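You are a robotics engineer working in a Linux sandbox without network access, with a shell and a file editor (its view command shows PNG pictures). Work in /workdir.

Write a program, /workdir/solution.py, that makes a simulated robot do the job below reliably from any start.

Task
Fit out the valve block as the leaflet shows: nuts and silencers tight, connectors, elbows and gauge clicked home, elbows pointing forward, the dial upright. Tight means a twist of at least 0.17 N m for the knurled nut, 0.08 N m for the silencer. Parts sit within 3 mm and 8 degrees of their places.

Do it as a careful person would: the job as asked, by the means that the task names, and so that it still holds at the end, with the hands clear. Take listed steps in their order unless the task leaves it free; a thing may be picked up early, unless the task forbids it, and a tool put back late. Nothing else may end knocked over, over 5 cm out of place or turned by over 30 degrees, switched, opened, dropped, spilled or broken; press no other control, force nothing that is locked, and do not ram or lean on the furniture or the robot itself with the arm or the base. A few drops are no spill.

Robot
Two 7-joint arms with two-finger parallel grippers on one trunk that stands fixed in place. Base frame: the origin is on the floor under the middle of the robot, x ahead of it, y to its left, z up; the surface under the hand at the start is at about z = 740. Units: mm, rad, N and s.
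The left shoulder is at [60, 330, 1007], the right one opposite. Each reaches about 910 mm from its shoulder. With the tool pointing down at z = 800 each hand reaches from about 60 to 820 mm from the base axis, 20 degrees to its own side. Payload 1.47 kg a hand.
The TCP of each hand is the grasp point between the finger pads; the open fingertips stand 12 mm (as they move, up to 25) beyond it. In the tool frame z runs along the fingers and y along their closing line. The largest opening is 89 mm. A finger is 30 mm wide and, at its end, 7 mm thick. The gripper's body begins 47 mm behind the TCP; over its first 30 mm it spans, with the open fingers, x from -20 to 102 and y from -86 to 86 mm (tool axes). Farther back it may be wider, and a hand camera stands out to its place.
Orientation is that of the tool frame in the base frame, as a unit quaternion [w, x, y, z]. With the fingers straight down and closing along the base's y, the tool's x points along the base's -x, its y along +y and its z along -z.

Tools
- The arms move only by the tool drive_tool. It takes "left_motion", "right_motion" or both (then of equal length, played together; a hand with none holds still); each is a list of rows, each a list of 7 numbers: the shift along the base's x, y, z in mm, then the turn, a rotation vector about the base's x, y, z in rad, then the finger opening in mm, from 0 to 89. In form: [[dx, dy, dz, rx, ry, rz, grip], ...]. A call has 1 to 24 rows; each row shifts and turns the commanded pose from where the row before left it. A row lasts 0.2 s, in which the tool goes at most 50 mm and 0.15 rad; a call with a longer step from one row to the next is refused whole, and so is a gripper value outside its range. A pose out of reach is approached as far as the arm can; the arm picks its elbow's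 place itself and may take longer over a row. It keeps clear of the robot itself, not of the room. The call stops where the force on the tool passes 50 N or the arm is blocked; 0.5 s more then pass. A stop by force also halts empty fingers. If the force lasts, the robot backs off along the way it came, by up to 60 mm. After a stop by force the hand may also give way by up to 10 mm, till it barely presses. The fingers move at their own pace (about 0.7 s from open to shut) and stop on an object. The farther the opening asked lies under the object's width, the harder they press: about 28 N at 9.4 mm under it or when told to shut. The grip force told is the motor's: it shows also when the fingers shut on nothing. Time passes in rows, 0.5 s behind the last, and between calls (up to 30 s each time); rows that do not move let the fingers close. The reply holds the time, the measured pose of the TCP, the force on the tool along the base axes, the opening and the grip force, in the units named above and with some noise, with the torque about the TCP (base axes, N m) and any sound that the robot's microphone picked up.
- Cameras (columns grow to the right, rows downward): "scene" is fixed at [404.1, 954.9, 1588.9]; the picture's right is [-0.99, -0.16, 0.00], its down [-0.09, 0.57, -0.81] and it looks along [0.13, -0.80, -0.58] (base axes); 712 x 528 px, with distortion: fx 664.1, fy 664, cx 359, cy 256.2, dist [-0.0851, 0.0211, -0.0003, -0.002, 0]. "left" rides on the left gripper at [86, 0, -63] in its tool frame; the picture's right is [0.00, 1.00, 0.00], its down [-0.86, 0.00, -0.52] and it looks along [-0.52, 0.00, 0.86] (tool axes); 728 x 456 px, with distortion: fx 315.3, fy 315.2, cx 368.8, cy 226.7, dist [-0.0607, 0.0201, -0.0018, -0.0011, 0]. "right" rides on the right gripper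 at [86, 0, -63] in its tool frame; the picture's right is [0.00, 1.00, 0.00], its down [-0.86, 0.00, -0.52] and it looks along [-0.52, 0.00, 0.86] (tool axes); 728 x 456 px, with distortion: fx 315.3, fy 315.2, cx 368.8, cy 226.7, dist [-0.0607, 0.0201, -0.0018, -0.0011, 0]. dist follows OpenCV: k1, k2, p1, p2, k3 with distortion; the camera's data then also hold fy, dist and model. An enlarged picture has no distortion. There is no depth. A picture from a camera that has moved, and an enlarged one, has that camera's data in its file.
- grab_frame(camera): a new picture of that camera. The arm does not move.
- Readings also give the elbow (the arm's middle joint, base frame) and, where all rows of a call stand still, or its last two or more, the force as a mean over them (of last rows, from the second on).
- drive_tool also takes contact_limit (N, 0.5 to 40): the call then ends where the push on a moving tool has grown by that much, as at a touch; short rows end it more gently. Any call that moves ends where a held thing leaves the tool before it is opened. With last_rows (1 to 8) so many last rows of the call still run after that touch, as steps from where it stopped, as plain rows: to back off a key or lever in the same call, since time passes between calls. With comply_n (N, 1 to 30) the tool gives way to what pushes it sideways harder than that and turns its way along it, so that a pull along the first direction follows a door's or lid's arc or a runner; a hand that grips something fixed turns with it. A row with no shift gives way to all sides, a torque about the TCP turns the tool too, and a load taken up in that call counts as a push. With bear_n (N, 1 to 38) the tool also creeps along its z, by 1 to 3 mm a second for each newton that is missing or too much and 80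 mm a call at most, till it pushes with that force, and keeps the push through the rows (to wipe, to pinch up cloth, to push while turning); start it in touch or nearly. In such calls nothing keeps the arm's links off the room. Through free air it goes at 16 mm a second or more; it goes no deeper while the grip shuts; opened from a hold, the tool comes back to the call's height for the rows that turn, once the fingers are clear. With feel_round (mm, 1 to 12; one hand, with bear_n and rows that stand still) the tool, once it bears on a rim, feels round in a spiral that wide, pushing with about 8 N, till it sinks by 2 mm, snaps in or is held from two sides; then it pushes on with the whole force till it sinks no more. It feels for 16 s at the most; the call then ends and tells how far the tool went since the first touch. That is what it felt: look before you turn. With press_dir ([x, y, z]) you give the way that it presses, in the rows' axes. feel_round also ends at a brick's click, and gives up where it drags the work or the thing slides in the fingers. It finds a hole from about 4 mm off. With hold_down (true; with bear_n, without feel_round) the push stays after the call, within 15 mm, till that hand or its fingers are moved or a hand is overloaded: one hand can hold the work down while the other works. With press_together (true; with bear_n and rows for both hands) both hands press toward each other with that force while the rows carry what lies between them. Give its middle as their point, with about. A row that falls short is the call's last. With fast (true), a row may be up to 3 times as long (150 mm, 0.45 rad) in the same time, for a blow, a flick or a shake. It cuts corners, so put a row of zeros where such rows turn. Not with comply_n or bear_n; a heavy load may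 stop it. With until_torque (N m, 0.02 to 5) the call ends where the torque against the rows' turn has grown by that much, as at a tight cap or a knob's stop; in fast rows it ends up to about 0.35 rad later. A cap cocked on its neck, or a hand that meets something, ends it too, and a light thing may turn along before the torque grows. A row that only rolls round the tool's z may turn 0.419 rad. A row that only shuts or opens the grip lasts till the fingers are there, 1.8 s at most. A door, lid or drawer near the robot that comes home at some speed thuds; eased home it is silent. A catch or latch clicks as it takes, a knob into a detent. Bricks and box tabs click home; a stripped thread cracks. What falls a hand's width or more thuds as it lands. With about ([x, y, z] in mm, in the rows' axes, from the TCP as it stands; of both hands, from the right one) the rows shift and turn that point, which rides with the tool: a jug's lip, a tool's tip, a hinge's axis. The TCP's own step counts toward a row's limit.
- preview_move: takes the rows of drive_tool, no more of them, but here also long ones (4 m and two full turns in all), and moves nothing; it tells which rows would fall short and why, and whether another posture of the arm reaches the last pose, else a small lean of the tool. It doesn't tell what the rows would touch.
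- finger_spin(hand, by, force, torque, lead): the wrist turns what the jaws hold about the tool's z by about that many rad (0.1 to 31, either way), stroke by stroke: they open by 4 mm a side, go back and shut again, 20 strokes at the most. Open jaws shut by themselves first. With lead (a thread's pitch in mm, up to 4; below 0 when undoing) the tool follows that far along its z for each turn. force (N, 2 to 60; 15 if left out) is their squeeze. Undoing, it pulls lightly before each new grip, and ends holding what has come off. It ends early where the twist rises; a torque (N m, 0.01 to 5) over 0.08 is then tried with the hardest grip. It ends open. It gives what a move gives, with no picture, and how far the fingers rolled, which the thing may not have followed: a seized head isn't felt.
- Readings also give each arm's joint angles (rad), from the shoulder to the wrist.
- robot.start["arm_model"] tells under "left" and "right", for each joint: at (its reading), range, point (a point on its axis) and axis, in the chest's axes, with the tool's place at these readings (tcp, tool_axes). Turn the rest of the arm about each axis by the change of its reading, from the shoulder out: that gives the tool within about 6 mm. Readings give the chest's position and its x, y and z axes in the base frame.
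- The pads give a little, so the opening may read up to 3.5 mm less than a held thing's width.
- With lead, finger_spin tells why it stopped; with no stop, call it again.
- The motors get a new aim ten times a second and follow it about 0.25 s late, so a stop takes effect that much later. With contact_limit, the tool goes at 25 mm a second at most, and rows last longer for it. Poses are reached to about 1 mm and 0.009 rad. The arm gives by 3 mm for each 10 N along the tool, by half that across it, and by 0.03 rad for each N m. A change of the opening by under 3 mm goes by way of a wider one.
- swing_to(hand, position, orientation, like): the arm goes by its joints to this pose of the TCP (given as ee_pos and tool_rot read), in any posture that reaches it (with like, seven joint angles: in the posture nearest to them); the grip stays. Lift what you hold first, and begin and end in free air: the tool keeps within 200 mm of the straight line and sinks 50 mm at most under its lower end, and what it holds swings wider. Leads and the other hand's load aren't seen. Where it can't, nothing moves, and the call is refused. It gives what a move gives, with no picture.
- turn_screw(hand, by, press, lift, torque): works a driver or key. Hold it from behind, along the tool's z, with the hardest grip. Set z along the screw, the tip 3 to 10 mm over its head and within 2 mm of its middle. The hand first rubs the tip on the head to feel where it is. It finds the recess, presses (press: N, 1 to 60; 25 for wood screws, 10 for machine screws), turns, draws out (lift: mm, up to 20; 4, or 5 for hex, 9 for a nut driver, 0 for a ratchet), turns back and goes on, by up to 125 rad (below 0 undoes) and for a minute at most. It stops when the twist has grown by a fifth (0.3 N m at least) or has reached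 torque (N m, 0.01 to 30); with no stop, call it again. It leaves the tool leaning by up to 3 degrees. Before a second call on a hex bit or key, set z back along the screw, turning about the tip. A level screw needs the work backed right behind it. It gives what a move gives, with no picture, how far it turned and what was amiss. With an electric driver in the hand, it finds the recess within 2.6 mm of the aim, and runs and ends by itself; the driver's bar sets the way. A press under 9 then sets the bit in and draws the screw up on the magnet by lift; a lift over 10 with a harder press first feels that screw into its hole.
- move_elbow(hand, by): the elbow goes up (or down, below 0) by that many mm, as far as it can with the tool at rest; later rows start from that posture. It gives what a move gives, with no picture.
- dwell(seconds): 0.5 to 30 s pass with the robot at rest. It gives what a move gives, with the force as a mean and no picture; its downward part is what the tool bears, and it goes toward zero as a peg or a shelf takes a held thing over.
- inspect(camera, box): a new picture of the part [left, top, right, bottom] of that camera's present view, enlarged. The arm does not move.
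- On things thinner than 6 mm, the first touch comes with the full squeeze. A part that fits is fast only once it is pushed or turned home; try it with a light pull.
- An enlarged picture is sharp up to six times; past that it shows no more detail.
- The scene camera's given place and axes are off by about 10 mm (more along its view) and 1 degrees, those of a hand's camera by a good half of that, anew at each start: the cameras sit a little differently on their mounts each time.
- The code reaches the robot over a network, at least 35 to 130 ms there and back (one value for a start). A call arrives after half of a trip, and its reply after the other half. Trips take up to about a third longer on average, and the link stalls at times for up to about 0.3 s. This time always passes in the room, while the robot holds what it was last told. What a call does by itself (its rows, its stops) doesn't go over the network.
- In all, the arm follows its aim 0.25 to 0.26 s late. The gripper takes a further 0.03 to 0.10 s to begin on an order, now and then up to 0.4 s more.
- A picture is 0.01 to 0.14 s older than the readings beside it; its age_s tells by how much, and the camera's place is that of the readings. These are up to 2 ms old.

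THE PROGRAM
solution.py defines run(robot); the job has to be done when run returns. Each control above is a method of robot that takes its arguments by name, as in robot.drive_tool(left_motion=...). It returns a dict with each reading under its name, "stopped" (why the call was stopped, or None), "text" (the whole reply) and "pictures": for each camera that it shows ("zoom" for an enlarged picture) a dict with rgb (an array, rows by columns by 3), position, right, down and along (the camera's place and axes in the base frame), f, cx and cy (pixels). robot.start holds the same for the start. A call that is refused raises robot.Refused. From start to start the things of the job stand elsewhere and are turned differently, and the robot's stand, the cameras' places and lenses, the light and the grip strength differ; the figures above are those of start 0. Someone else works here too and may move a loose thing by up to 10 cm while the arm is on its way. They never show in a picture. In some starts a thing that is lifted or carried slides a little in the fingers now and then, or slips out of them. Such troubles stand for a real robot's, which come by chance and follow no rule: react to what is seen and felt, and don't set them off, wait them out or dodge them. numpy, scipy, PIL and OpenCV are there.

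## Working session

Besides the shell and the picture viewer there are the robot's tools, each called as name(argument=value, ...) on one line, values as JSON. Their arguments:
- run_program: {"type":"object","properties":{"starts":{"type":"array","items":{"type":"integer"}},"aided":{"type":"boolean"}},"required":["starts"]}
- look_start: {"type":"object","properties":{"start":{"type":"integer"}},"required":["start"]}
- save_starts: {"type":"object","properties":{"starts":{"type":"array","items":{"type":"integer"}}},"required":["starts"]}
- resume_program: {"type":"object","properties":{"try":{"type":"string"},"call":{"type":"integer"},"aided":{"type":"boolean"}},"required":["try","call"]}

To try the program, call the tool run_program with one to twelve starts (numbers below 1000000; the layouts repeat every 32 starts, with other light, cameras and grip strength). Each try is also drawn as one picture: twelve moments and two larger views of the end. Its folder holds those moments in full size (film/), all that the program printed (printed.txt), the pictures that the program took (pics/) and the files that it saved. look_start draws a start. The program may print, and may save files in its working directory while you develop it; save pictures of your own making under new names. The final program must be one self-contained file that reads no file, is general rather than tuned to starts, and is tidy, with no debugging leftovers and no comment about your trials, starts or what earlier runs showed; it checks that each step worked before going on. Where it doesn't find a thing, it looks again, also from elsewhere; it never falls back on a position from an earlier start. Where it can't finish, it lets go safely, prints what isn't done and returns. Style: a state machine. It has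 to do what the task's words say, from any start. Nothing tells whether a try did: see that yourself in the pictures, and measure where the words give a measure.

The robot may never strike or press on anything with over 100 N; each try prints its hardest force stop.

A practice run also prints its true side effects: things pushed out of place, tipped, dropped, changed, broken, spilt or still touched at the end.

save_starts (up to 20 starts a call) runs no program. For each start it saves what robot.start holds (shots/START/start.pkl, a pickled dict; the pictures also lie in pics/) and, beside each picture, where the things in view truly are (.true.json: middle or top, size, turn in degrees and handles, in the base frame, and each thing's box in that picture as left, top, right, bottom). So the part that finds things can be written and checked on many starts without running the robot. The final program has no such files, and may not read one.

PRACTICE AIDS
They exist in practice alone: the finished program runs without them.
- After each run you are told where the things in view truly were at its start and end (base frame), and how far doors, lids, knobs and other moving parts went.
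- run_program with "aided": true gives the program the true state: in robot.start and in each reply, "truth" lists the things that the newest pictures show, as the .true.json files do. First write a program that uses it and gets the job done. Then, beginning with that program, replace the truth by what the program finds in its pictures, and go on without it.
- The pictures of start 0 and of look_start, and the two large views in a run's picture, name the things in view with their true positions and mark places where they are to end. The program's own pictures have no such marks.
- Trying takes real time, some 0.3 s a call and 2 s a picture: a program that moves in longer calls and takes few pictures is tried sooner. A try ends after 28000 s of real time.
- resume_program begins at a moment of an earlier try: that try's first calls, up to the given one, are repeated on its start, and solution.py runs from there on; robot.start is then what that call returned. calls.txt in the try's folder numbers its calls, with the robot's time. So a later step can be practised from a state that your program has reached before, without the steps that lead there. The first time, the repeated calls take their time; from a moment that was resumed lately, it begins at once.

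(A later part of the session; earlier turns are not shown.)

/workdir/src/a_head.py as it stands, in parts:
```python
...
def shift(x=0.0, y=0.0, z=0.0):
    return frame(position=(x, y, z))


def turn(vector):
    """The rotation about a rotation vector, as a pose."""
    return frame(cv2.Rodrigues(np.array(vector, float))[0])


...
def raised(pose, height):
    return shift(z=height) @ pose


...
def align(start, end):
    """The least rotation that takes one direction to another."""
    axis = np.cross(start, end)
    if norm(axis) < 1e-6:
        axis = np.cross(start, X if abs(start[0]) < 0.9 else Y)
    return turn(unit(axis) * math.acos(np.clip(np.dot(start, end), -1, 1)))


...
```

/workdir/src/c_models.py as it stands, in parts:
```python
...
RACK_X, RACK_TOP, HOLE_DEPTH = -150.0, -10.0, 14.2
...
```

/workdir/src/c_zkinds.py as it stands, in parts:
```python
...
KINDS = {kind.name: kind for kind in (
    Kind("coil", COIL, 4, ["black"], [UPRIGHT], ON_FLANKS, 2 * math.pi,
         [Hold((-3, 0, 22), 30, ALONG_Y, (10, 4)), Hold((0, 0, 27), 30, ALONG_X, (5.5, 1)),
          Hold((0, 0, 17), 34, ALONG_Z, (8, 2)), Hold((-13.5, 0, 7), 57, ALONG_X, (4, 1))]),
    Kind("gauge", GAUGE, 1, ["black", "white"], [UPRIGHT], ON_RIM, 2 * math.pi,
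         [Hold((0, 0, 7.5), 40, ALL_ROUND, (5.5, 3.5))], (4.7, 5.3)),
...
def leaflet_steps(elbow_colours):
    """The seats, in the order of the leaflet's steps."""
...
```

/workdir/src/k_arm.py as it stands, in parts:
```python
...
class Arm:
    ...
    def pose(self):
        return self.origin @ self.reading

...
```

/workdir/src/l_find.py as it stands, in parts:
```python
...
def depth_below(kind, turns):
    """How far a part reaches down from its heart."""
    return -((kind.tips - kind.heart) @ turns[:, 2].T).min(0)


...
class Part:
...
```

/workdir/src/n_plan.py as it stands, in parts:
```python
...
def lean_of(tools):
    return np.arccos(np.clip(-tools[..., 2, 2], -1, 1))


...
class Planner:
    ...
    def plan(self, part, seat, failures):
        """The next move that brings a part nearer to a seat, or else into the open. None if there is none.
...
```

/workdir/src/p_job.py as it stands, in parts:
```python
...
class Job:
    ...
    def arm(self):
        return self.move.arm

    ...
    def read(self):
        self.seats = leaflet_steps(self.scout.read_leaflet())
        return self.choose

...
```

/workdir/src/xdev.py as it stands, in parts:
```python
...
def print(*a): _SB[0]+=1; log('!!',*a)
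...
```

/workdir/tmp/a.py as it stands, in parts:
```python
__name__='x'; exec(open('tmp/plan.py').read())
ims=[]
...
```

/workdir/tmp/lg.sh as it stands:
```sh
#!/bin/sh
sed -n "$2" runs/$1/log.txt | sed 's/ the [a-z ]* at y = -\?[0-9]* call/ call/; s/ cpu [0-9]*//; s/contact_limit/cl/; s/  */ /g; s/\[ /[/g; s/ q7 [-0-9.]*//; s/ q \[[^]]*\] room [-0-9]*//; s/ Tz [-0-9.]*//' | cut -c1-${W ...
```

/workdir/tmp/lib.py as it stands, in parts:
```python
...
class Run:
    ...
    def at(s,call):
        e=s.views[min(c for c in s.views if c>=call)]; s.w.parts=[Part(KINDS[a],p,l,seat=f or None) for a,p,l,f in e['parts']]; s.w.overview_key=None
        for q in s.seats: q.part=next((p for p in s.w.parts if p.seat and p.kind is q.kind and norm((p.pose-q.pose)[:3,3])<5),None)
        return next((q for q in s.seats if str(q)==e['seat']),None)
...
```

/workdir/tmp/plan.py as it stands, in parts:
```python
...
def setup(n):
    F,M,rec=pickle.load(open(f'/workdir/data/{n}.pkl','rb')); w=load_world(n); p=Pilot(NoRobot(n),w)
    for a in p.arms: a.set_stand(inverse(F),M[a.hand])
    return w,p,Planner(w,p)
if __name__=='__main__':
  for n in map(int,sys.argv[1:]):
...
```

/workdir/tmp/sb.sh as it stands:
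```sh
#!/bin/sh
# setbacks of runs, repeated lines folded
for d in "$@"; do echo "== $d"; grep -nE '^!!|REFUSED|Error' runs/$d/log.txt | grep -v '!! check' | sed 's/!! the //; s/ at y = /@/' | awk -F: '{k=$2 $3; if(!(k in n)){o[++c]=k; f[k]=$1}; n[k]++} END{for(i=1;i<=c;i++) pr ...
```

View /workdir/tmp/m.png

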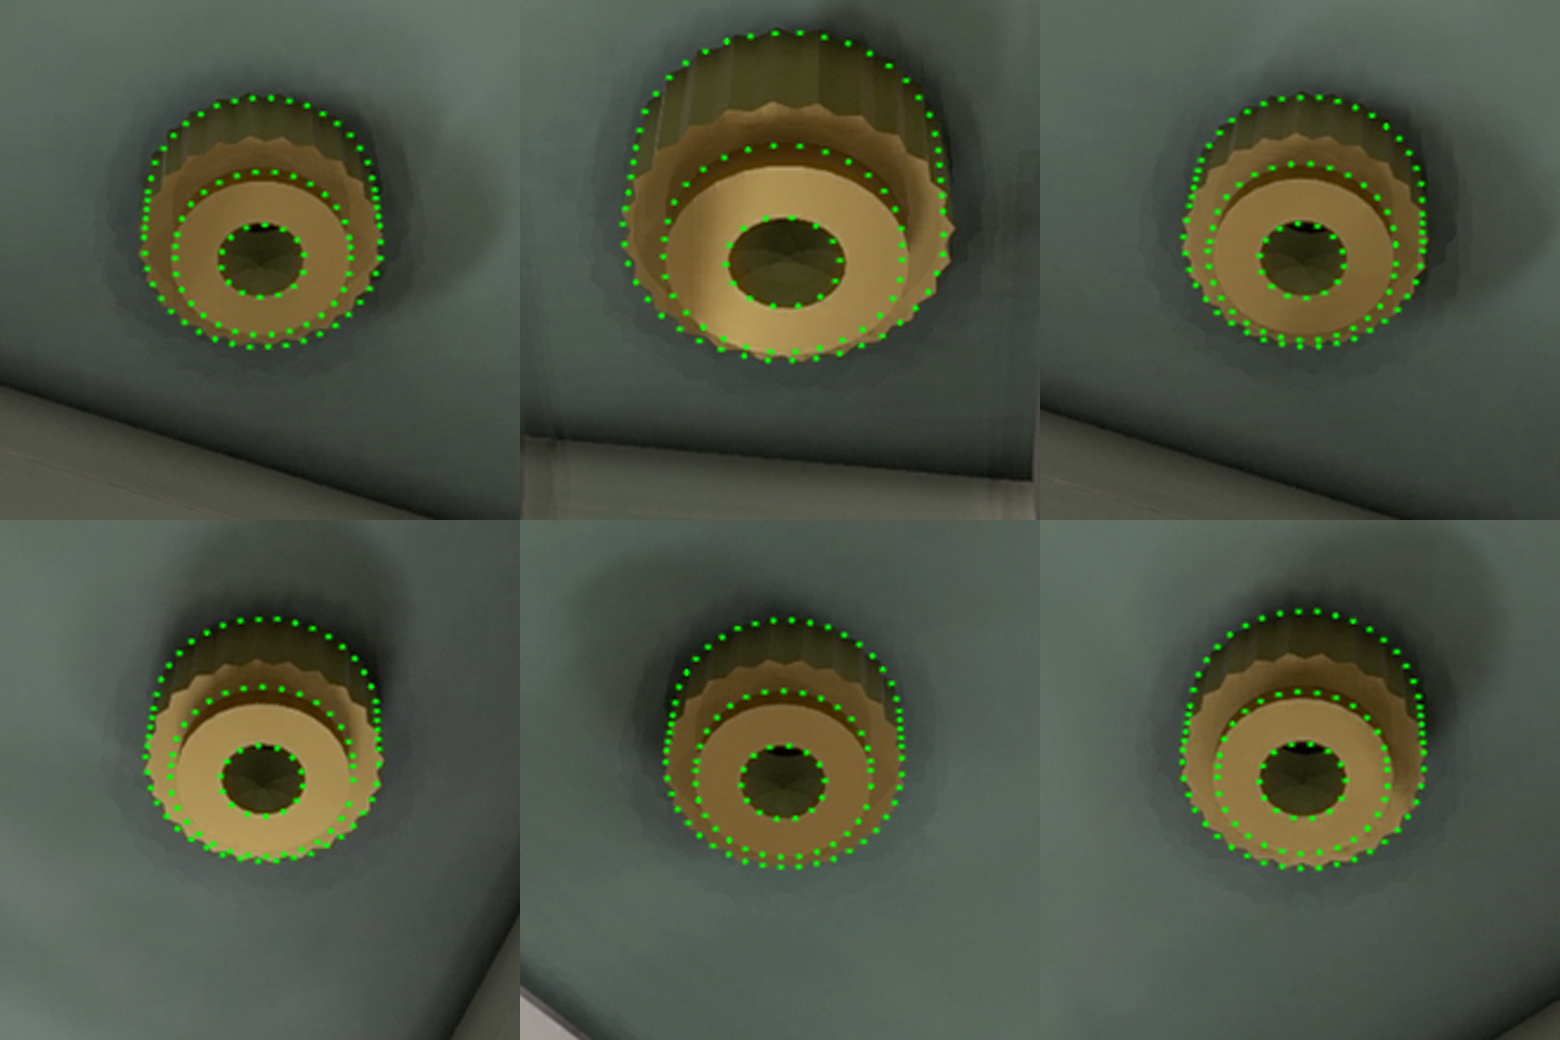

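```bash
cd /workdir; cat src/g_edges.py src/l_find.py
```

```text
# ------------------------------------------------------------------------------ edge fitting

def outline(view, shape, pose, count, blockers=(), in_hand=False):
    """Points on the edges that a view should show of a shape: places, outward normals, solids."""
    rims = []
    for index, solid in enumerate(shape.solids):
        if not solid.edged:
            continue
        corners = apply(pose, solid.corners)
        pixels = view.project(corners)
        start = cv2.convexHull(pixels.astype(np.float32), returnPoints=False)[:, 0]
        if len(start) > 2:
            end = np.roll(start, -1)
            rims.append(np.column_stack([corners[start], corners[end], pixels[end] - pixels[start],
                                         np.full(len(start), index)]))
    rims = np.vstack(rims)
    lengths = norm(rims[:, 3:6] - rims[:, :3])
    ends = np.cumsum(lengths)
    along = (np.arange(count) + 0.5) * ends[-1] / count
    rim = np.searchsorted(ends, along)
    share = ((ends[rim] - along) / lengths[rim])[:, None]
    points = rims[rim, :3] * share + rims[rim, 3:6] * (1 - share)
    normals = unit(rims[rim, 7:5:-1] * (1, -1))
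    owners = rims[rim, 8].astype(int)
    keep = view.shows(view.project(points), 4, not in_hand)
    points, normals, owners = points[keep], normals[keep], owners[keep]
    back = inverse(pose)
    eye, outward = apply(back, view.eye), normals @ view.pose[:3, :2].T
    inner = shape.cast(eye, apply(back, points - 0.15 * outward))[0]
    outer = shape.cast(eye, apply(back, points + 0.4 * outward))[0]
    keep = (inner == owners) & (shape.labels[outer] != shape.labels[owners])
    keep[keep] = ~hidden(view.eye, points[keep], blockers)
    return points[keep], normals[keep], owners[keep]


def nearest_edges(view, pixels, normals, colours, reach):
    """How far along its normal each point has the likeliest edge (in pixels), and how clear it is."""
    steps = np.arange(-2 * reach - 3, 2 * reach + 3.01, 0.5)
    lines = pixels[:, None] + steps[:, None] * normals[:, None]
    sideways = normals[:, None, ::-1] * (1.2, -1.2)
    profile = sum(cv2.remap(view.rgb, (lines + k * sideways).astype(np.float32), None, cv2.INTER_LINEAR,
                            borderMode=cv2.BORDER_REPLICATE).astype(np.float32) for k in (-1, 0, 1)) / 3
    profile = cv2.GaussianBlur(profile, (9, 1), 1.4)
    slope = norm(np.gradient(profile, 0.5, axis=1))
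    peaks = (slope >= np.roll(slope, 1, 1)) & (slope > np.roll(slope, -1, 1))
    peaks[:, :4] = peaks[:, -4:] = False
    merit = peaks * np.minimum(slope, 20) * np.exp(-0.5 * (steps / reach) ** 2)
    merit *= colour_drop(view, profile, colours)
    best, rows = merit.argmax(1).clip(1, len(steps) - 2), np.arange(len(pixels))
    before, at, after = (slope[rows, best + k] for k in (-1, 0, 1))
    offsets = steps[best] + np.clip(0.25 * (before - after) / np.minimum(before - 2 * at + after, -1e-6), -0.5, 0.5)
    return offsets, np.minimum(1, at / 6) * (merit[rows, best] > 0)


@dataclass
class Fit:
    pose: np.ndarray
    support: float              # the share of the expected edges that the pictures show
    information: np.ndarray     # of a shift and a turn about the shape's centre
    in_sight: float             # the share of the shape's edges that are expected in a picture


def fit_edges(shape, guess, views, reaches, spread, count=300, blockers=(), in_hand=False):
    """Moves a shape until its edges lie on those of the pictures.

    reaches: how far to search in each round. spread: how far the guess may be off, as three
    shifts and three turns, or as a covariance matrix.
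    """
    spread = np.asarray(spread, float)
    prior = np.linalg.inv(spread) if spread.ndim == 2 else np.diag(spread ** -2.0)
    anchor, pose = apply(guess, shape.centre), guess
    for reach in reaches:
        centre = apply(pose, shape.centre)
        information, pull, met, expected = np.zeros((6, 6)), np.zeros(6), 0.0, 0
        for view in views:
            points, normals, owners = outline(view, shape, pose, count, blockers, in_hand)
            if len(points) < 5:
                continue
            scale = view.scale_at(points.mean(0))
            colours = [shape.solids[k].colour for k in owners]
            offsets, clarity = nearest_edges(view, view.project(points), normals, colours, max(1.0, reach * scale))
            seen = apply(inverse(view.pose), points)
            slopes = np.column_stack([normals, -(normals * seen[:, :2]).sum(1) / seen[:, 2]])
            slopes = (slopes * view.focal / seen[:, 2:]) @ view.pose[:3, :3].T
            rows = np.hstack([slopes, np.cross(points - centre, slopes)])
            noise = math.hypot(0.7, 0.25 * scale) * 2
            weights = clarity / (1 + (offsets / max(0.8, 0.7 * reach * scale)) ** 2) ** 2 / noise ** 2
            information += rows.T @ (rows * weights[:, None])
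            pull += rows.T @ (weights * offsets)
            met += (clarity * (np.abs(offsets) < max(1.0, 0.5 * scale))).sum()
            expected += len(points)
        drift = np.concatenate([centre - anchor, turn_of(pose @ inverse(guess))])
        pose = nudge(pose, np.linalg.solve(information + prior, pull - prior @ drift), centre)
    return Fit(pose, met / max(expected, 20), information, expected / count / len(views))


def match_marks(view, height, extent):
    """The likeliest poses of the fixture near its expected place, by its dark holes and rings."""
    cell, border = 2.0, 110
    side = int(extent / cell) + border
    steps = cell * np.arange(-side, side + 1)
    darkness = {}
    for z in (1.0, RACK_TOP):
        grid = level_grid(steps, steps, height + z)
        grey = view.sample(view.rgb, grid).astype(np.float32).mean(2)
        around = cv2.morphologyEx(grey, cv2.MORPH_CLOSE, np.ones((11, 11)))
        dark = np.clip((around - grey) / (around + 20), 0, 0.35) * view.sample(view.clear, grid)
        dark = cv2.GaussianBlur(dark, (0, 0), 1.0)
        darkness[z] = cv2.dilate(dark, np.ones((3, 3))) - cv2.blur(dark, (13, 13))
    span = 2 * (side - border) + 1
    yaws = np.radians([-6, -4, -2, -1, 0, 1, 2, 4, 6])
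    votes = np.zeros((len(yaws), span, span), np.float32)
    for layer, yaw in zip(votes, yaws):
        for mark in apply(turn(yaw * Z), FIXTURE_MARKS):
            i, j = np.round(mark[:2] / cell).astype(int) + border
            layer += darkness[1.0 if mark[2] > -1 else RACK_TOP][i:i + span, j:j + span]
    matches = []
    for _ in range(2):
        k, i, j = np.unravel_index(votes.argmax(), votes.shape)
        matches.append((votes[k, i, j], shift(steps[i + border], steps[j + border], height) @ turn(yaws[k] * Z)))
        votes[:, max(i - 6, 0):i + 7, max(j - 6, 0):j + 7] = -9
    return matches


def sight_fixture(view, extent):
    """The fixture's pose as one picture tells it, or None where too little of it shows."""
    matches = [match for height in (-10, 0, 10) for match in match_marks(view, height, extent)]
    fits = []
    for _, pose in sorted(matches, key=lambda match: -match[0])[:4]:
        if view.shows(view.project(apply(pose, FIXTURE_MARKS))).sum() >= 7:
            fits.append(fit_edges(FIXTURE, pose, [view], (5, 4, 3, 2, 1.2, 0.8, 0.6), [6, 6, 8, 0.015, 0.015, 0.02], 900))
            if fits[-1].support > 0.85:
                break
    return max((fit for fit in fits if fit.support > 0.72), key=lambda fit: fit.support, default=None)


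# ------------------------------------------------------------------------- finding the parts

CHANCE = np.random.default_rng(0)
ANY_TURNS = Rotation.from_quat(CHANCE.normal(size=(2500, 4))).as_matrix()
LEVEL_SPREAD = (3, 3, 0.5, 0.002, 0.002, 0.15)
FREE_SPREAD = (3, 3, 3, 0.15, 0.15, 0.15)
SEATED_SPREAD = (0.5, 0.5, 3, 0.003, 0.003, 0.15)


def coverage(kind, turns, centres, evidence):
    """For many placings of a part: the area by which it explains the views better, and the area in sight."""
    points, colours, areas = kind.looks
    turns, centres = np.float32(turns), np.float32(centres)
    gains, in_sight = np.zeros((2, len(turns)))
    for seen in evidence:
        sides = (np.einsum("nab,na->nb", turns, np.float32(seen.view.eye) - centres) @ kind.SIDES.T).argmax(1)
        pixels, shown = seen.locate((points[sides] - kind.heart) @ turns.transpose(0, 2, 1) + centres[:, None])
        gains += areas[sides] * (seen.gain(colours[sides], pixels) * shown).mean(1)
        in_sight += areas[sides] * shown.mean(1)
    return gains, in_sight


def agreement(kind, pose, evidence):
    """How well a part at a pose explains the views, from -1 to 1. None where too little of it is in sight."""
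    gains, in_sight = coverage(kind, pose[None, :3, :3], apply(pose, kind.heart)[None], evidence)
    return gains[0] / in_sight[0] if in_sight[0] > 0.55 * kind.looks[2].mean() else None


def depth_below(kind, turns):
    """How far a part reaches down from its heart."""
    return -((kind.tips - kind.heart) @ turns[:, 2].T).min(0)


def climb(kind, turns, centres, evidence, ground=None):
    """The best poses that a random search reaches from given placings. On a ground, they only slide and spin."""
    def settle(turns, centres):
        lowest = depth_below(kind, turns)
        if ground is None:
            centres[:, 2] = np.maximum(centres[:, 2], BENCH_Z - 0.5 + lowest)
        else:
            level = ground.at(centres)
            in_hole = (turns[:, 2, 2] > 0.9) & (level > RACK_TOP - 1)
            centres[:, 2] = level + np.where(in_hole, kind.heart[2] + kind.proud, lowest)
        return coverage(kind, turns, centres, evidence)[0]

    tries = 20
    runners, free, steps = (30, np.ones(6), (3.5, 3, 2.5, 2, 1.5, 1.2, 0.8)) if ground is None else \
        (10, np.array([1, 1, 0, 0, 0, 1]), (3.5, 2.5, 1.6, 1.0))
    best = np.argsort(-settle(turns, centres))[:runners]
    for step in steps:
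        moves = CHANCE.normal(size=(len(best), tries, 6)) * step * free
        moves[:, 0] = 0
        turns = Rotation.from_rotvec(moves[..., 3:].reshape(-1, 3) / 16).as_matrix() @ np.repeat(turns[best], tries, 0)
        centres = (centres[best, None] + moves[..., :3]).reshape(-1, 3)
        scores = settle(turns, centres)
        best = scores.reshape(-1, tries).argmax(1) + np.arange(0, len(scores), tries)
    return [frame(turns[k], centres[k] - turns[k] @ kind.heart) for k in best[np.argsort(-scores[best])]]


def difference(kind, pose, other):
    """How far the part at one pose is shifted and turned from the part at another, symmetry aside."""
    apart = norm(apply(pose, kind.shape.centre) - apply(other, kind.shape.centre))
    between = inverse(other) @ pose
    tilt = math.acos(np.clip(between[2, 2], -1, 1))
    spin = wrap(heading((align(between[:3, 2], Z) @ between)[:3, 0]), kind.period) if kind.period else 0.0
    return apart, math.hypot(tilt, spin)


@dataclass(eq=False)
class Part:
    kind: Kind
    pose: np.ndarray
    level: bool = True          # it rests on a level face
    agreement: float = 1.0
    support: float = 1.0
    seat: object = None         # where it is fitted

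    @property
    def heart(self):
        return apply(self.pose, self.kind.heart)

    @property
    def item(self):
        return self.kind.shape, self.pose

    @property
    def merit(self):
        usual = any(self.pose[2, :3] @ rest[2, :3] > 0.98 for rest in (UPRIGHT, *self.kind.rests))
        return 0.6 * self.agreement + self.support + (0.07 if self.kind.holes else 0.2) * self.level * (0.5 + 0.5 * usual)

    @property
    def likely(self):
        """Whether its colours and its edges both speak for it, or its edges beyond doubt."""
        return (self.agreement > 0.12 and self.support > max(0.62, 0.85 - 0.6 * self.agreement)
                or self.agreement > -0.25 and self.support > 0.88)

    def intrudes(self, items):
        """Whether its body would stand inside something else."""
        points = self.kind.looks[0].reshape(-1, 3)[::37]
        depths = distance_to(items, apply(self.pose, np.vstack([self.kind.heart, points[points[:, 2] > 0]])))
        return depths[0] < -1 or (depths < -2.5).mean() > 0.03


def dial_profile(pose, views, radii, channel):
    """One channel of the views' tones round the gauge's dial, degree by degree and less its median."""
    angles = np.radians(np.arange(360))
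    spokes = np.arange(*radii, 0.5)[:, None, None] * np.stack([np.cos(angles), np.sin(angles), 0 * angles], 1)
    points, profile, total = apply(pose, spokes + 15.8 * Z), np.zeros(360), 1e-6
    for view in views:
        shown, weight = view.shows(view.project(points)), view.scale_at(pose[:3, 3])
        if unit(view.eye - pose[:3, 3]) @ pose[:3, 2] > 0.3 and shown.any():
            values = tones(view.sample(view.rgb, points), view.tint)[channel]
            profile += weight * (np.clip(values - np.median(values[shown]), -0.6, 0.6) * shown).mean(0)
            total += weight
    return profile / total


def read_dial(pose, views):
    """The gauge's pose, turned about its axis: roughly by the red needle, then exactly by the scale's ticks."""
    redness, darkness = dial_profile(pose, views, (7, 12.5), 1), -dial_profile(pose, views, (14.5, 16.5), 0)
    rough = redness.argmax() - NEEDLE if redness.max() > 0.15 else 0
    turns = rough + np.arange(-12, 12.1, 0.25)
    on_ticks = np.interp(turns[:, None] + TICKS, np.arange(360), darkness, period=360).mean(1)
    return pose @ turn(math.radians(turns[on_ticks.argmax()] if np.ptp(on_ticks) > 0.1 else rough) * Z)


def fit_part(kind, guess, views, *settings):
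    fit = fit_edges(kind.shape, guess, views, *settings)
    if kind.shape is GAUGE:
        fit.pose = read_dial(fit.pose, views)
    return fit


def fit_in_hand(kind, held, view, width):
    """How a part sits between the pads: as it was taken, unless the picture shows that it slid."""
    fingers = [(finger_shape(width - 3), view.tool)]        # edges close by the pads mislead
    taken, axes = view.tool @ held, view.tool[:3, :3]
    centre = apply(taken, kind.shape.centre)
    lean = round(math.atan2(axes[2, 0], -axes[2, 2]), 1)
    downs = np.array([(math.sin(angle), 0, math.cos(angle)) for angle in {0.0, lean, -lean}])

    def fit(step, spread, reaches=(2, 1.3, 0.8, 0.5, 0.3), count=300):
        guess = nudge(taken, np.r_[axes @ step[:3], axes @ step[3:]], centre)
        root = np.kron(np.eye(2), axes) * spread
        return fit_part(kind, guess, [view], reaches, root @ root.T, count, fingers, True)

    def step_of(found):
        return np.r_[(apply(found.pose, kind.shape.centre) - centre) @ axes, turn_of(found.pose @ inverse(taken)) @ axes]

    def merit(found):
        """Its support, less what speaks against any other slide than a short one downward."""
        step = step_of(found)
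        along, across = downs @ step[:3], np.cross(downs, step[:3])[:, 1]
        sliding = np.minimum(0.028 * along ** 2, np.where(along > 0, 0.04 + 0.005 * along, 1))
        return found.support - min((sliding + 0.02 * across ** 2).min() + 2 * step[4] ** 2, 0.25)

    fits = [fit(np.zeros(6), (1.5, 0.5, 0.5, 0.004, 0.02, 0.02))]
    loose = (1, 0.5, 1.5, 0.004, 0.06, 0.02)
    fits += [fit(np.r_[length * down, 0, 0, 0], loose) for down in downs for length in (2.5, 5, 8, 11)]
    if max(map(merit, fits)) < 0.65:
        rough = [fit(np.array([x, 0, z, 0, tilt, 0]), (5, 0.5, 5, 0.004, 0.15, 0.02), (2.5, 1.5, 0.8), 120)
                 for x in range(-9, 10, 3) for z in (-3, 2, 7, 12) for tilt in (-0.25, 0, 0.25)]
        fits.append(fit(step_of(max(rough, key=merit)), loose))
    return max(fits, key=merit)


def sharpen(kind, pose, level, evidence, blockers):
    """The part that a rough pose leads to, made exact by its edges."""
    views = [seen.view for seen in evidence[:4]]
    fit = fit_part(kind, pose, views, (2, 1.3, 0.8, 0.5), LEVEL_SPREAD if level else FREE_SPREAD, 160, blockers)
    return Part(kind, fit.pose, level, agreement(kind, fit.pose, evidence) or -1.0, fit.support)


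def find_at(kind, spot, evidence, ground, blockers, known=None):
    """The part that suits the views best near a spot. known: what was found there before."""
    def placings(turns, reach):
        centres = spot + CHANCE.uniform(-reach, reach, (len(turns), 3)) * kind.shape.radius
        centres[:, 2] = ground.at(centres) + depth_below(kind, turns) + CHANCE.uniform(0, 6, len(turns))
        return turns, centres

    def merit(find):
        return find.merit - 0.3 * find.intrudes(blockers) - (not find.likely)

    def convincing():
        return finds and max(find.merit for find in finds) > 1.3

    finds = [sharpen(kind, known.pose, known.level, evidence, blockers)] if known else []
    yaws = Rotation.from_rotvec(np.arange(500)[:, None] * Z * 2.4).as_matrix()
    for rests in ([UPRIGHT, *kind.rests], [UPSIDE_DOWN, *kind.sides[::len(kind.sides) // 5 + 1]]):
        if not convincing():
            turns = np.vstack([yaws @ rest[:3, :3] for rest in rests])
            pose = climb(kind, *placings(turns, 0.3), evidence[:3], ground)[0]
            finds.append(sharpen(kind, pose, True, evidence, blockers))
    if not convincing():
        poses = [find.pose for find in finds]
        for pose in climb(kind, *placings(ANY_TURNS, 0.2), evidence[:3]):
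            if len(poses) < len(finds) + 3 and all(difference(kind, pose, other)[1] > 0.3 for other in poses[len(finds):]):
                poses.append(pose)
        finds += [sharpen(kind, pose, False, evidence, blockers) for pose in poses]
    return max(finds, key=merit)


def hints(kind, evidence, spots):
    """How strongly the views show the kind's colours, unexplained, over each of a grid of spots."""
    width = 0.2 * kind.looks[2].mean() ** 0.5 / norm(spots[1, 0, :2] - spots[0, 0, :2])
    layers = []
    for share in (0.5, 0.9):
        above = np.float32(spots + share * np.ptp(kind.tips @ kind.rests[0][2, :3]) * Z)
        gains, counts = np.zeros((2, *spots.shape[:2]), np.float32)
        for seen in evidence:
            pixels, shown = seen.locate(above)
            gains += shown * np.max([seen.gain(PALETTE.index(colour), pixels) for colour in kind.colours], 0)
            counts += shown
        layers.append(cv2.GaussianBlur(np.where(counts > 0, gains / np.maximum(counts, 1), -0.5), (0, 0), width))
    return np.max(layers, 0)


def best_views(evidence, point, count):
    """The views that show a point, the closest and steepest first."""
    around = np.float32(point + 12 * np.vstack([np.eye(3), -np.eye(3)[:2]]))
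    shares = [seen.locate(around)[1].mean() for seen in evidence]
    order = sorted(range(len(evidence)), key=lambda k: -shares[k] ** 2 * evidence[k].view.scale_at(point)
                   * unit(evidence[k].view.eye - point)[2])
    return [evidence[k] for k in order[:count] if shares[k] > 0.5]


def find_all(kind, evidence, spots, ground, blockers, tries):
    """The parts of a kind that the views show over some spots and that are not yet known, the best first.

    Also gives the places where its colours show, but no such part could be made out.
    """
    strengths, finds, doubts = hints(kind, evidence, spots), [], []
    for _ in range(tries):
        cell = np.unravel_index(strengths.argmax(), strengths.shape)
        if strengths[cell] < 0.1:
            break
        near = best_views(evidence, spots[cell] + 12 * Z, 5)
        strengths[norm((spots - spots[cell])[..., :2]) < kind.shape.radius] = -1
        if near:
            find = find_at(kind, spots[cell], near, ground, blockers)
            if find.likely and not find.intrudes(blockers + [other.item for other in finds]):
                finds.append(find)
                strengths[norm((spots - find.heart)[..., :2]) < kind.shape.radius] = -1
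            else:
                doubts.append(spots[cell] + 12 * Z)
    return sorted(finds, key=lambda find: -find.merit), doubts
```

```bash
cd /workdir; grep -h "^!!" runs/02[2-6]_*/log.txt | grep "left the tool\|slipped" | sed 's/ at y = -\?[0-9]*//; s/the \(right\|left\) arm was stopped in row [0-9]* ([a-z]* hand)://; s/; the comm.*//' | sort | uniq -c; ls -d runs/02[2-6]_* | wc -l; grep -h " part .*tilt" runs/02[2-6]_*/log.txt >/dev/null; for f in runs/02[2-6]_*/log.txt; do awk -v f=$f '/^# examine/{k=$4" "$5} / part .*tilt/{ for(i=1;i<=NF;i++) if($i=="tilt"){t=$(i+1)}; for(i=1;i<=NF;i++) if($i=="move"){m=$(i+2)}; if (t>30 && k !~ /elbow/) print f, k, t, m}' $f; done | sed 's/runs.//; s/.log.txt//' | head -70
```

```text
      1 !! the blue elbow:  the held thing left the tool
      1 !! the coil:  the held thing left the tool
      1 !! the gauge:  the held thing left the tool
      4 !! the nut:  the held thing left the tool
      1 !! the red elbow:  the held thing left the tool
29
022_start12 silencer at 90 drag
022_start12 silencer at 90 ground
023_start1 silencer at 101 ground
023_start1 silencer at 101 ground
023_start12 silencer at 90 ground
023_start15 silencer at 121 ground
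023_start15 silencer at 90 hole
024_start1 silencer at 101 ground
024_start1 silencer at 90 hole
024_start1 silencer at 90 drag
024_start1 silencer at 93 drag
024_start1 silencer at 90 drag
024_start1 silencer at 90 drag
024_start1 silencer at 90 drag
024_start1 silencer at 90 drag
024_start1 silencer at 90 drag
024_start1 silencer at 90 drag
024_start1 silencer at 90 drag
024_start1 silencer at 90 drag
024_start1 silencer at 90 drag
024_start1 silencer at 90 drag
024_start1 silencer at 92 drag
024_start1 silencer at 90 drag
024_start1 silencer at 90 drag
024_start1 silencer at 90 drag
024_start1 silencer at 90 drag
024_start1 silencer at 90 drag
024_start1 silencer at 90 drag
024_start1 silencer at 90 drag
024_start1 silencer at 90 drag
024_start1 silencer at 90 drag
024_start1 silencer at 90 ground
024_start1 silencer at 93 hole
024_start17 silencer at 90 drag
024_start17 silencer at 90 drag
024_start17 silencer at 90 drag
024_start17 silencer at 90 drag
024_start17 silencer at 90 drag
024_start17 silencer at 90 drag
024_start17 silencer at 90 drag
024_start17 silencer at 90 drag
024_start17 silencer at 90 drag
024_start17 silencer at 90 drag
024_start17 silencer at 90 drag
024_start17 silencer at 90 drag
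024_start17 silencer at 90 drag
024_start17 silencer at 90 drag
024_start17 silencer at 90 drag
024_start17 silencer at 90 drag
024_start17 silencer at 90 drag
024_start17 silencer at 90 drag
024_start17 silencer at 90 drag
024_start17 silencer at 90 drag
024_start17 silencer at 90 drag
024_start17 silencer at 90 drag
024_start17 silencer at 90 drag
024_start17 silencer at 90 drag
024_start17 silencer at 90 drag
024_start17 silencer at 90 drag
024_start17 silencer at 90 drag
024_start17 silencer at 90 drag
024_start17 silencer at 90 drag
024_start17 silencer at 90 drag
024_start17 silencer at 90 drag
024_start17 silencer at 90 drag
024_start17 silencer at 90 drag
024_start17 coil at 90 drag
024_start17 coil at 90 drag
024_start17 coil at 93 drag
024_start17 coil at 90 drag
```

```bash
cd /workdir; cat > tmp/fallen.py <<'E'
exec(open('tmp/plan.py').read().split("if __name__")[0])
def rest_at(kind,R,xy,ground,yaw):
    R=turn(yaw*Z)@R; z=ground.at(np.array([[*xy,0.]]))[0]
    return shift(xy[0],xy[1],z+depth_below(kind,R[None,:3,:3])[0])@R@shift(*-kind.heart)
def stable(kind):
    from scipy.spatial import ConvexHull
    H=ConvexHull(kind.shape.corners); out=[]
    com=np.mean([s.corners.mean(0) for s in kind.shape.solids[:1]],0)
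    for eq,sx in zip(H.equations,H.simplices):
        n=eq[:3]; p=com-n*(n@com+eq[3]); A=kind.shape.corners[sx]; w=np.linalg.lstsq(np.vstack([A.T,np.ones(3)]),np.r_[p,1],rcond=None)[0]
        if w.min()>-1e-3:
            key=(round(n[2],1),) if kind.period<2 or kind.name=='gauge' else (round(n[2],1),round(n[0],1),round(abs(n[1]),1))
            if key not in [o[0] for o in out]: out.append((key,align(n,-Z)))
    return out
n=int(sys.argv[1]); w,p,pl=setup(n); seats=leaflet_steps(['blue','red','blue','red']); rng=np.random.default_rng(n)
for name in sys.argv[2:]:
    kind=KINDS[name.replace('_',' ')]; k=next(i for i,s in enumerate(seats) if s.kind is kind)
    w.parts=[]
    for s in seats: s.part=None
    for s in seats[:k]: s.part=Part(s.kind,s.pose,seat=s); w.parts.append(s.part)
    seat=seats[k]
    for key,R in stable(kind):
      for xy in ((-90,40),(135,-60),(-60,-300)):
        part=Part(kind,rest_at(kind,R,xy,w.ground,rng.uniform(0,6.28))); w.parts.append(part); line=''; t=time.time()
        for _ in range(5):
            m=pl.plan(part,seat,0)
            if not m: line+=' NONE'; break
            T=m.part.pose@m.tool; U=m.goal@m.tool; l1,l2=np.degrees(lean_of(np.array([T,U])))
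            line+=' '+m.arm.hand[0].upper()+m.purpose+'%d/%d'%(l1+.5,l2+.5)+'(w%g)'%m.width
            part.pose=pl.settled(m) if hasattr(pl,'settled') else raised(m.goal,(RACK_TOP+part.kind.proud-m.goal[2,3])*(m.purpose=="hole"))
            if m.purpose=='ground': line+='^%.0f'%(m.goal@np.r_[kind.heart,1]-part.pose@np.r_[kind.heart,1])[2]
            if m.purpose=='fit' or m.purpose in('push','drag') and _>0: break
        w.parts.remove(part); print(name,np.array(key),xy,'%.0fs'%(time.time()-t),line,flush=True)
E
(python3 tmp/fallen.py 3 nut connector silencer > tmp/f1.txt 2>&1 &  python3 tmp/fallen.py 3 gauge coil > tmp/f2.txt 2>&1; wait); cat tmp/f1.txt tmp/f2.txt
```

```text
nut [0.] (-90, 40) 28s  Rpush0/0(w0) Rpush0/0(w0)
nut [0.] (135, -60) 24s  Rpush29/29(w0) Rpush14/14(w0)
nut [0.] (-60, -300) 32s  Rpush0/0(w0) Rpush0/0(w0)
nut [1.] (-90, 40) 22s  Rpush0/0(w0) Rpush0/0(w0)
nut [1.] (135, -60) 16s  Rpush29/29(w0) Rpush14/14(w0)
nut [1.] (-60, -300) 27s  Rpush14/14(w0) Rpush0/0(w0)
nut [-1.] (-90, 40) 0s  Rfit0/0(w24.5)
nut [-1.] (135, -60) 2s  Rground15/15(w24.5)^0 Rfit0/0(w24.5)
nut [-1.] (-60, -300) 1s  Rfit0/0(w24.5)
connector [0.] (-90, 40) 3s  Lground0/0(w22)^0 Lground60/30(w22)^0 Rfit0/0(w22)
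connector [0.] (135, -60) 1s  Rground30/30(w22)^0 Rground60/30(w22)^0 Lfit0/0(w22)
connector [0.] (-60, -300) 1s  Rground0/0(w22)^0 Lground60/30(w22)^0 Lfit0/0(w22)
connector [-1.] (-90, 40) 0s  Rfit0/0(w22)
connector [-1.] (135, -60) 1s  Rground15/15(w22)^0 Rfit0/0(w22)
connector [-1.] (-60, -300) 0s  Rfit0/0(w22)
connector [1.] (-90, 40) 2s  Lground30/60(w22)^0 Lground60/30(w22)^0 Rfit0/0(w22)
connector [1.] (135, -60) 3s  Rground15/15(w22)^0 Rground60/30(w22)^0 Rground60/30(w22)^0 Lfit0/0(w22)
connector [1.] (-60, -300) 1s  Rground30/60(w22)^0 Rground60/30(w22)^0 Rfit0/0(w22)
silencer [-1.] (-90, 40) 1s  Lfit0/0(w18)
silencer [-1.] (135, -60) 1s  Rhole15/15(w18) Lfit0/0(w18)
silencer [-1.] (-60, -300) 3s  Rhole0/0(w18) Lfit0/0(w18)
silencer [1.] (-90, 40) 13s  Rpush0/0(w0) Rpush0/0(w0)
silencer [1.] (135, -60) 9s  Rpush29/29(w0) Rpush14/14(w0)
silencer [1.] (-60, -300) 16s  Rpush14/14(w0) Rpush0/0(w0)
gauge [-0.6] (-90, 40) 1s  Lhole9/45(w40) Rfit0/0(w40)
gauge [-0.6] (135, -60) 1s  Rhole13/60(w40) Rfit0/0(w40)
gauge [-0.6] (-60, -300) 1s  Rhole11/60(w40) Rfit0/0(w40)
gauge [-1.] (-90, 40) 0s  Lfit0/0(w40)
gauge [-1.] (135, -60) 1s  Rhole15/15(w40) Lfit0/0(w40)
gauge [-1.] (-60, -300) 0s  Rfit0/0(w40)
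gauge [0.] (-90, 40) 1s  Lhole30/60(w40) Rfit0/0(w40)
gauge [0.] (135, -60) 1s  Rground13/0(w40)^0 Lhole45/45(w40) Rfit0/0(w40)
gauge [0.] (-60, -300) 2s  Rground2/0(w40)^0 Rhole45/45(w40) Rfit0/0(w40)
gauge [1.] (-90, 40) 4s  Lground0/0(w40)^0 Lground60/30(w40)^0 Lhole45/45(w40) Rfit0/0(w40)
gauge [1.] (135, -60) 4s  Rground15/15(w40)^0 Lground60/30(w40)^0 Lhole45/45(w40) Rfit0/0(w40)
gauge [1.] (-60, -300) 2s  Rground60/30(w40)^0 Rhole45/45(w40) Rfit0/0(w40)
coil [0. 0. 1.] (-90, 40) 1s  Lground45/45(w30)^0 Rfit0/0(w30)
coil [0. 0. 1.] (135, -60) 1s  Rground15/15(w34)^0 Rground45/45(w30)^0 Rfit0/0(w30)
coil [0. 0. 1.] (-60, -300) 1s  Rground0/0(w30)^0 Lground45/45(w30)^0 Rfit0/0(w30)
coil [-1. -0.  0.] (-90, 40) 0s  Rfit0/0(w30)
coil [-1. -0.  0.] (135, -60) 0s  Rground15/15(w30)^0 Rfit0/0(w30)
coil [-1. -0.  0.] (-60, -300) 0s  Rfit0/0(w30)
coil [0. 1. 0.] (-90, 40) 0s  Rground45/45(w30)^0 Rfit0/0(w30)
coil [0. 1. 0.] (135, -60) 1s  Rground15/15(w34)^0 Rground45/45(w30)^0 Rfit0/0(w30)
coil [0. 1. 0.] (-60, -300) 1s  Rground30/60(w30)^0 Rfit0/0(w30)
coil [1. 0. 0.] (-90, 40) 2s  Lground0/0(w30)^0 Rground45/45(w30)^0 Rground45/45(w30)^0 Rfit0/0(w30)
coil [1. 0. 0.] (135, -60) 2s  Rground15/15(w57)^0 Rground45/45(w30)^0 Rground45/45(w30)^0 Rfit0/0(w30)
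coil [1. 0. 0.] (-60, -300) 1s  Rground45/45(w30)^0 Rground45/45(w30)^0 Rfit0/0(w30)
```

```bash
cd /workdir; for r in runs/026_* runs/025_* runs/024_*; do grep -B1 -A1 "^# screw.*silencer" $r/log.txt | grep -o "rel \[[^]]*\]" | awk '{gsub(/[\[\]]/," "); printf "%s ", $4; if (NR%2==0) printf "| "}'; done; echo; for r in runs/026_* runs/025_* runs/024_* runs/023_*; do grep -B1 -A1 "^# screw.*nut" $r/log.txt | grep -o "rel \[[^]]*\]" | awk '{gsub(/[\[\]]/," "); printf "%s ", $4; if (NR%2==0) printf "| "}'; done; echo; cat src/b_shape.py | sed -n 1,140p; grep -n "RACK" src/c_models.py
```

```text
3.78 3.58 | 2.74 2.64 | 3.14 2.84 | 3.99 3.7 | 3.79 3.49 | 3.85 3.46 | 4.1 3.7 | 3.82 3.41 | 3.95 3.35 | 4.33 3.93 | 4.69 4.29 | 3.39 3.1 | 4.33 3.9 | 3.68 3.38 | 4.09 3.89 | 4.29 3.59 | 4.05 3.55 | 3.96 3.52 | 3.38 3.08 | 4.1 3.8 | 4.24 3.85 | 4.05 3.45 | 4.34 3.94 | 4.07 3.82 | 4.01 3.61 | 3.31 2.71 | 4.4 3.7 | 4.52 3.92 | 3.18 3.05 | 4.25 3.75 | 3.85 3.45 | 3.71 3.31 | 4.12 3.72 | 4.59 4.19 | 4.13 3.72 | 5.86 5.37 | 4. 3.6 | 4.5 4.1 | 4.11 3.81 | 4.25 3.75 | 4.57 4.17 | 6.06 6.02 | 
6.79 5.99 | 6.89 6.52 | 6.96 6.36 | 6.72 6.12 | 7.15 6.65 | 6.82 6.32 | 7.33 6.94 | 6.97 6.67 | 7.11 6.61 | 7.12 6.7 | 7.48 7.19 | 7.38 6.68 | 9.42 6.12 | 7.19 6.36 | 7.39 6.79 | 10.2 6.2 | 6.73 6.13 | 6.8 6.3 | 7.02 6.62 | 7.04 6.44 | 7.03 6.23 | 7.01 6.22 | 7.13 6.53 | 7.48 6.98 | 9.51 6.01 | 6.98 6.29 | 9.65 5.35 | 9.95 10.05 | -2.56 -2.66 | 7.26 6.35 | 9.79 6.08 | 6.72 6.62 | 6.97 6.17 | 5.62 5.42 | 7.14 6.48 | 6.31 5.5 | 10.31 6.29 | 6.79 5.99 | 6.74 6.24 | 9.24 5.64 | 6.64 6.04 | 7.34 6.84 | 7.23 6.73 | 6.33 5.93 | 7.25 6.75 | 7.31 6.7 | 7.65 6.88 | 9.74 6.43 | 6.87 6.27 | 7.4 6.77 | 7.17 6.47 | 6.91 6.32 | 6.76 6.36 | 6.86 6.16 | 7.18 6.69 | 7.21 6.31 | 6.71 6.3 | 6.8 6.1 | 7.24 6.77 | 6.83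 6.13 | 7.13 6.53 | 7.06 6.45 | 7.19 6.38 | 7.58 6.88 | 6.74 6.44 | 7. 6.3 | 7.05 6.55 | 6.6 6.21 | 9.54 6.17 | 7.19 6.69 | 6.94 6.61 | 6.99 6.49 | 7.47 6.77 | 7.04 6.44 | 7.21 6.62 | 6.67 6.37 | 9.56 6.46 | 7.17 6.64 | 6.82 6.33 | 6.19 5.26 | 9.96 6.36 | 7.01 6.52 | 6.61 5.76 | 9.37 6.07 | 6.86 6.47 | 5.03 4.01 | 8.51 7.9 | 7.13 6.43 | 9.15 6.05 | 7.04 6.35 | 7.21 6.81 | 7.06 6.56 | 5.89 5.44 | 6.85 6.35 | 9.77 5.76 | 6. 5.1 | 9.82 5.53 | 6.43 6.13 | 6.59 6.2 | 7.24 6.44 | 6.56 5.86 | 
# ----------------------------------------------------------------------------------- shapes

class Solid:
    """A convex piece of one colour. Pieces of the same name show no edge where they meet."""

    def __init__(self, corners, colour, name=None, edged=True):
        self.corners = np.asarray(corners, float)
        self.colour = colour
        self.name = name or colour
        self.edged = edged
        self.hull = ConvexHull(self.corners)
        self.planes = np.unique(self.hull.equations.round(5), axis=0)


def box(x, y, z, bevel=0.0):
    """Corners of a box over three ranges, with rounded edges if a bevel is given."""
    limits = np.array([x, y, z], float)
    signs = np.array(list(itertools.product((-1, 1), repeat=3)))
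    cores = limits.mean(1) + signs * ((limits[:, 1] - limits[:, 0]) / 2 - bevel)
    if not bevel:
        return cores
    fan = unit(np.array(list(itertools.product((0, 1), repeat=3))[1:], float))
    return (cores[:, None] + bevel * signs[:, None] * fan).reshape(-1, 3)


def lathe(profile, at=(0, 0), sides=24):
    """Corners of a body turned about z, from its (radius, z) pairs."""
    around = np.arange(sides) * 2 * math.pi / sides
    return np.array([[at[0] + r * math.cos(a), at[1] + r * math.sin(a), z]
                     for r, z in profile for a in around])


def rod(radius, low, high, at=(0, 0), sides=24):
    return lathe([(radius, low), (radius, high)], at, sides)


def disc(radius, z, at=(0, 0), sides=24):
    """A mark on a level face: a hole's mouth or a dial."""
    return rod(radius, z - 0.04, z + 0.04, at, sides)


class Shape:
    """A rigid thing made of solids."""

    def __init__(self, solids):
        self.solids = solids
        self.corners = np.vstack([s.corners for s in solids])
        self.centre = (self.corners.min(0) + self.corners.max(0)) / 2
        self.radius = norm(self.corners - self.centre).max()
        self.planes = np.vstack([s.planes for s in solids]).astype(np.float32)
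        self.starts = np.cumsum([0] + [len(s.planes) for s in solids[:-1]])
        names = [s.name for s in solids]
        self.labels = np.array([names.index(n) for n in names] + [-1])

    def cast(self, eye, points):
        """For rays from the eye through points: the solid met first (or -1) and how far along."""
        slope = self.planes[:, :3] @ (points - eye).astype(np.float32).T
        slope[slope == 0] = 1e-9
        reach = -(self.planes[:, :3] @ eye.astype(np.float32) + self.planes[:, 3])[:, None] / slope
        enter = np.maximum.reduceat(np.where(slope < 0, reach, 0), self.starts)
        leave = np.minimum.reduceat(np.where(slope > 0, reach, np.inf), self.starts)
        enter[enter >= leave] = np.inf
        depth = enter.min(0)
        return np.where(np.isfinite(depth), enter.argmin(0), -1), depth

    def distances(self, points):
        """About how far each point lies outside each solid (below 0: inside)."""
        heights = self.planes[:, :3] @ points.astype(np.float32).T + self.planes[:, 3:]
        return np.maximum.reduceat(heights, self.starts)


def hidden(eye, points, blockers):
    """Which points one of the (shape, pose) pairs hides from the eye."""
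    covered = np.zeros(len(points), bool)
    rays = unit(points - eye)
    for shape, pose in blockers:
        towards = apply(pose, shape.centre) - eye
        near = ~covered & (norm(np.cross(rays, towards)) < shape.radius)
        if near.any():
            back = inverse(pose)
            covered[near] = shape.cast(apply(back, eye), apply(back, points[near]))[1] < 1
    return covered


6:RACK_X, RACK_TOP, HOLE_DEPTH = -150.0, -10.0, 14.2
11:RACK_HOLES = ((135, 5.3), (90, 3.7), (45, 3.7), (0, 3.7), (-45, 3.7), (-90, 5.3), (-145, 4.7))
12:RACK_SCREWS = [(RACK_X + x, y) for x in (-18, 18) for y in (-168, 153)]
17:    rack = (RACK_X - 25, RACK_X + 25), (-175, 160)
20:              Solid(box(*rack, (BENCH_Z, RACK_TOP - 0.1)), "cream", edged=False),
21:              Solid(box(*rack, (RACK_TOP - 0.1, RACK_TOP)), "cream", "top"),
31:    solids += [Solid(disc(r, RACK_TOP, (RACK_X, y), 16), "dark") for y, r in RACK_HOLES]
32:    solids += [Solid(rod(2.7, RACK_TOP, RACK_TOP + 0.9, at, 12), "dark") for at in RACK_SCREWS]
39:                         + [(RACK_X, y, RACK_TOP) for y, _ in RACK_HOLES]
40:                         + [(*at, RACK_TOP) for at in RACK_SCREWS])
```

```bash
cd /workdir; N=20 tmp/sb.sh 026_start32 026_start34 026_start36 026_start37 026_start38 026_start39 026_start43
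```

```text
== 026_start32
== 026_start34
1197 red elbow@-81 the part is not where it was 
== 026_start36
65 silencer@130 the part does not lie as it did 
76 silencer@130 the part is not where it was 
== 026_start37
1395 gauge@130 the right arm was stopped in row 7 (right hand) 
== 026_start38
226 coil@27 the left arm does not reach 
== 026_start39
547 nut@-81 the right arm was stopped in row 16 (right hand) 
590 nut@-81 the part is not where it was 
1223 blue elbow@-27 the fingers did not close on the part as they should 
1240 blue elbow@-27 the part is not where it was 
== 026_start43
```

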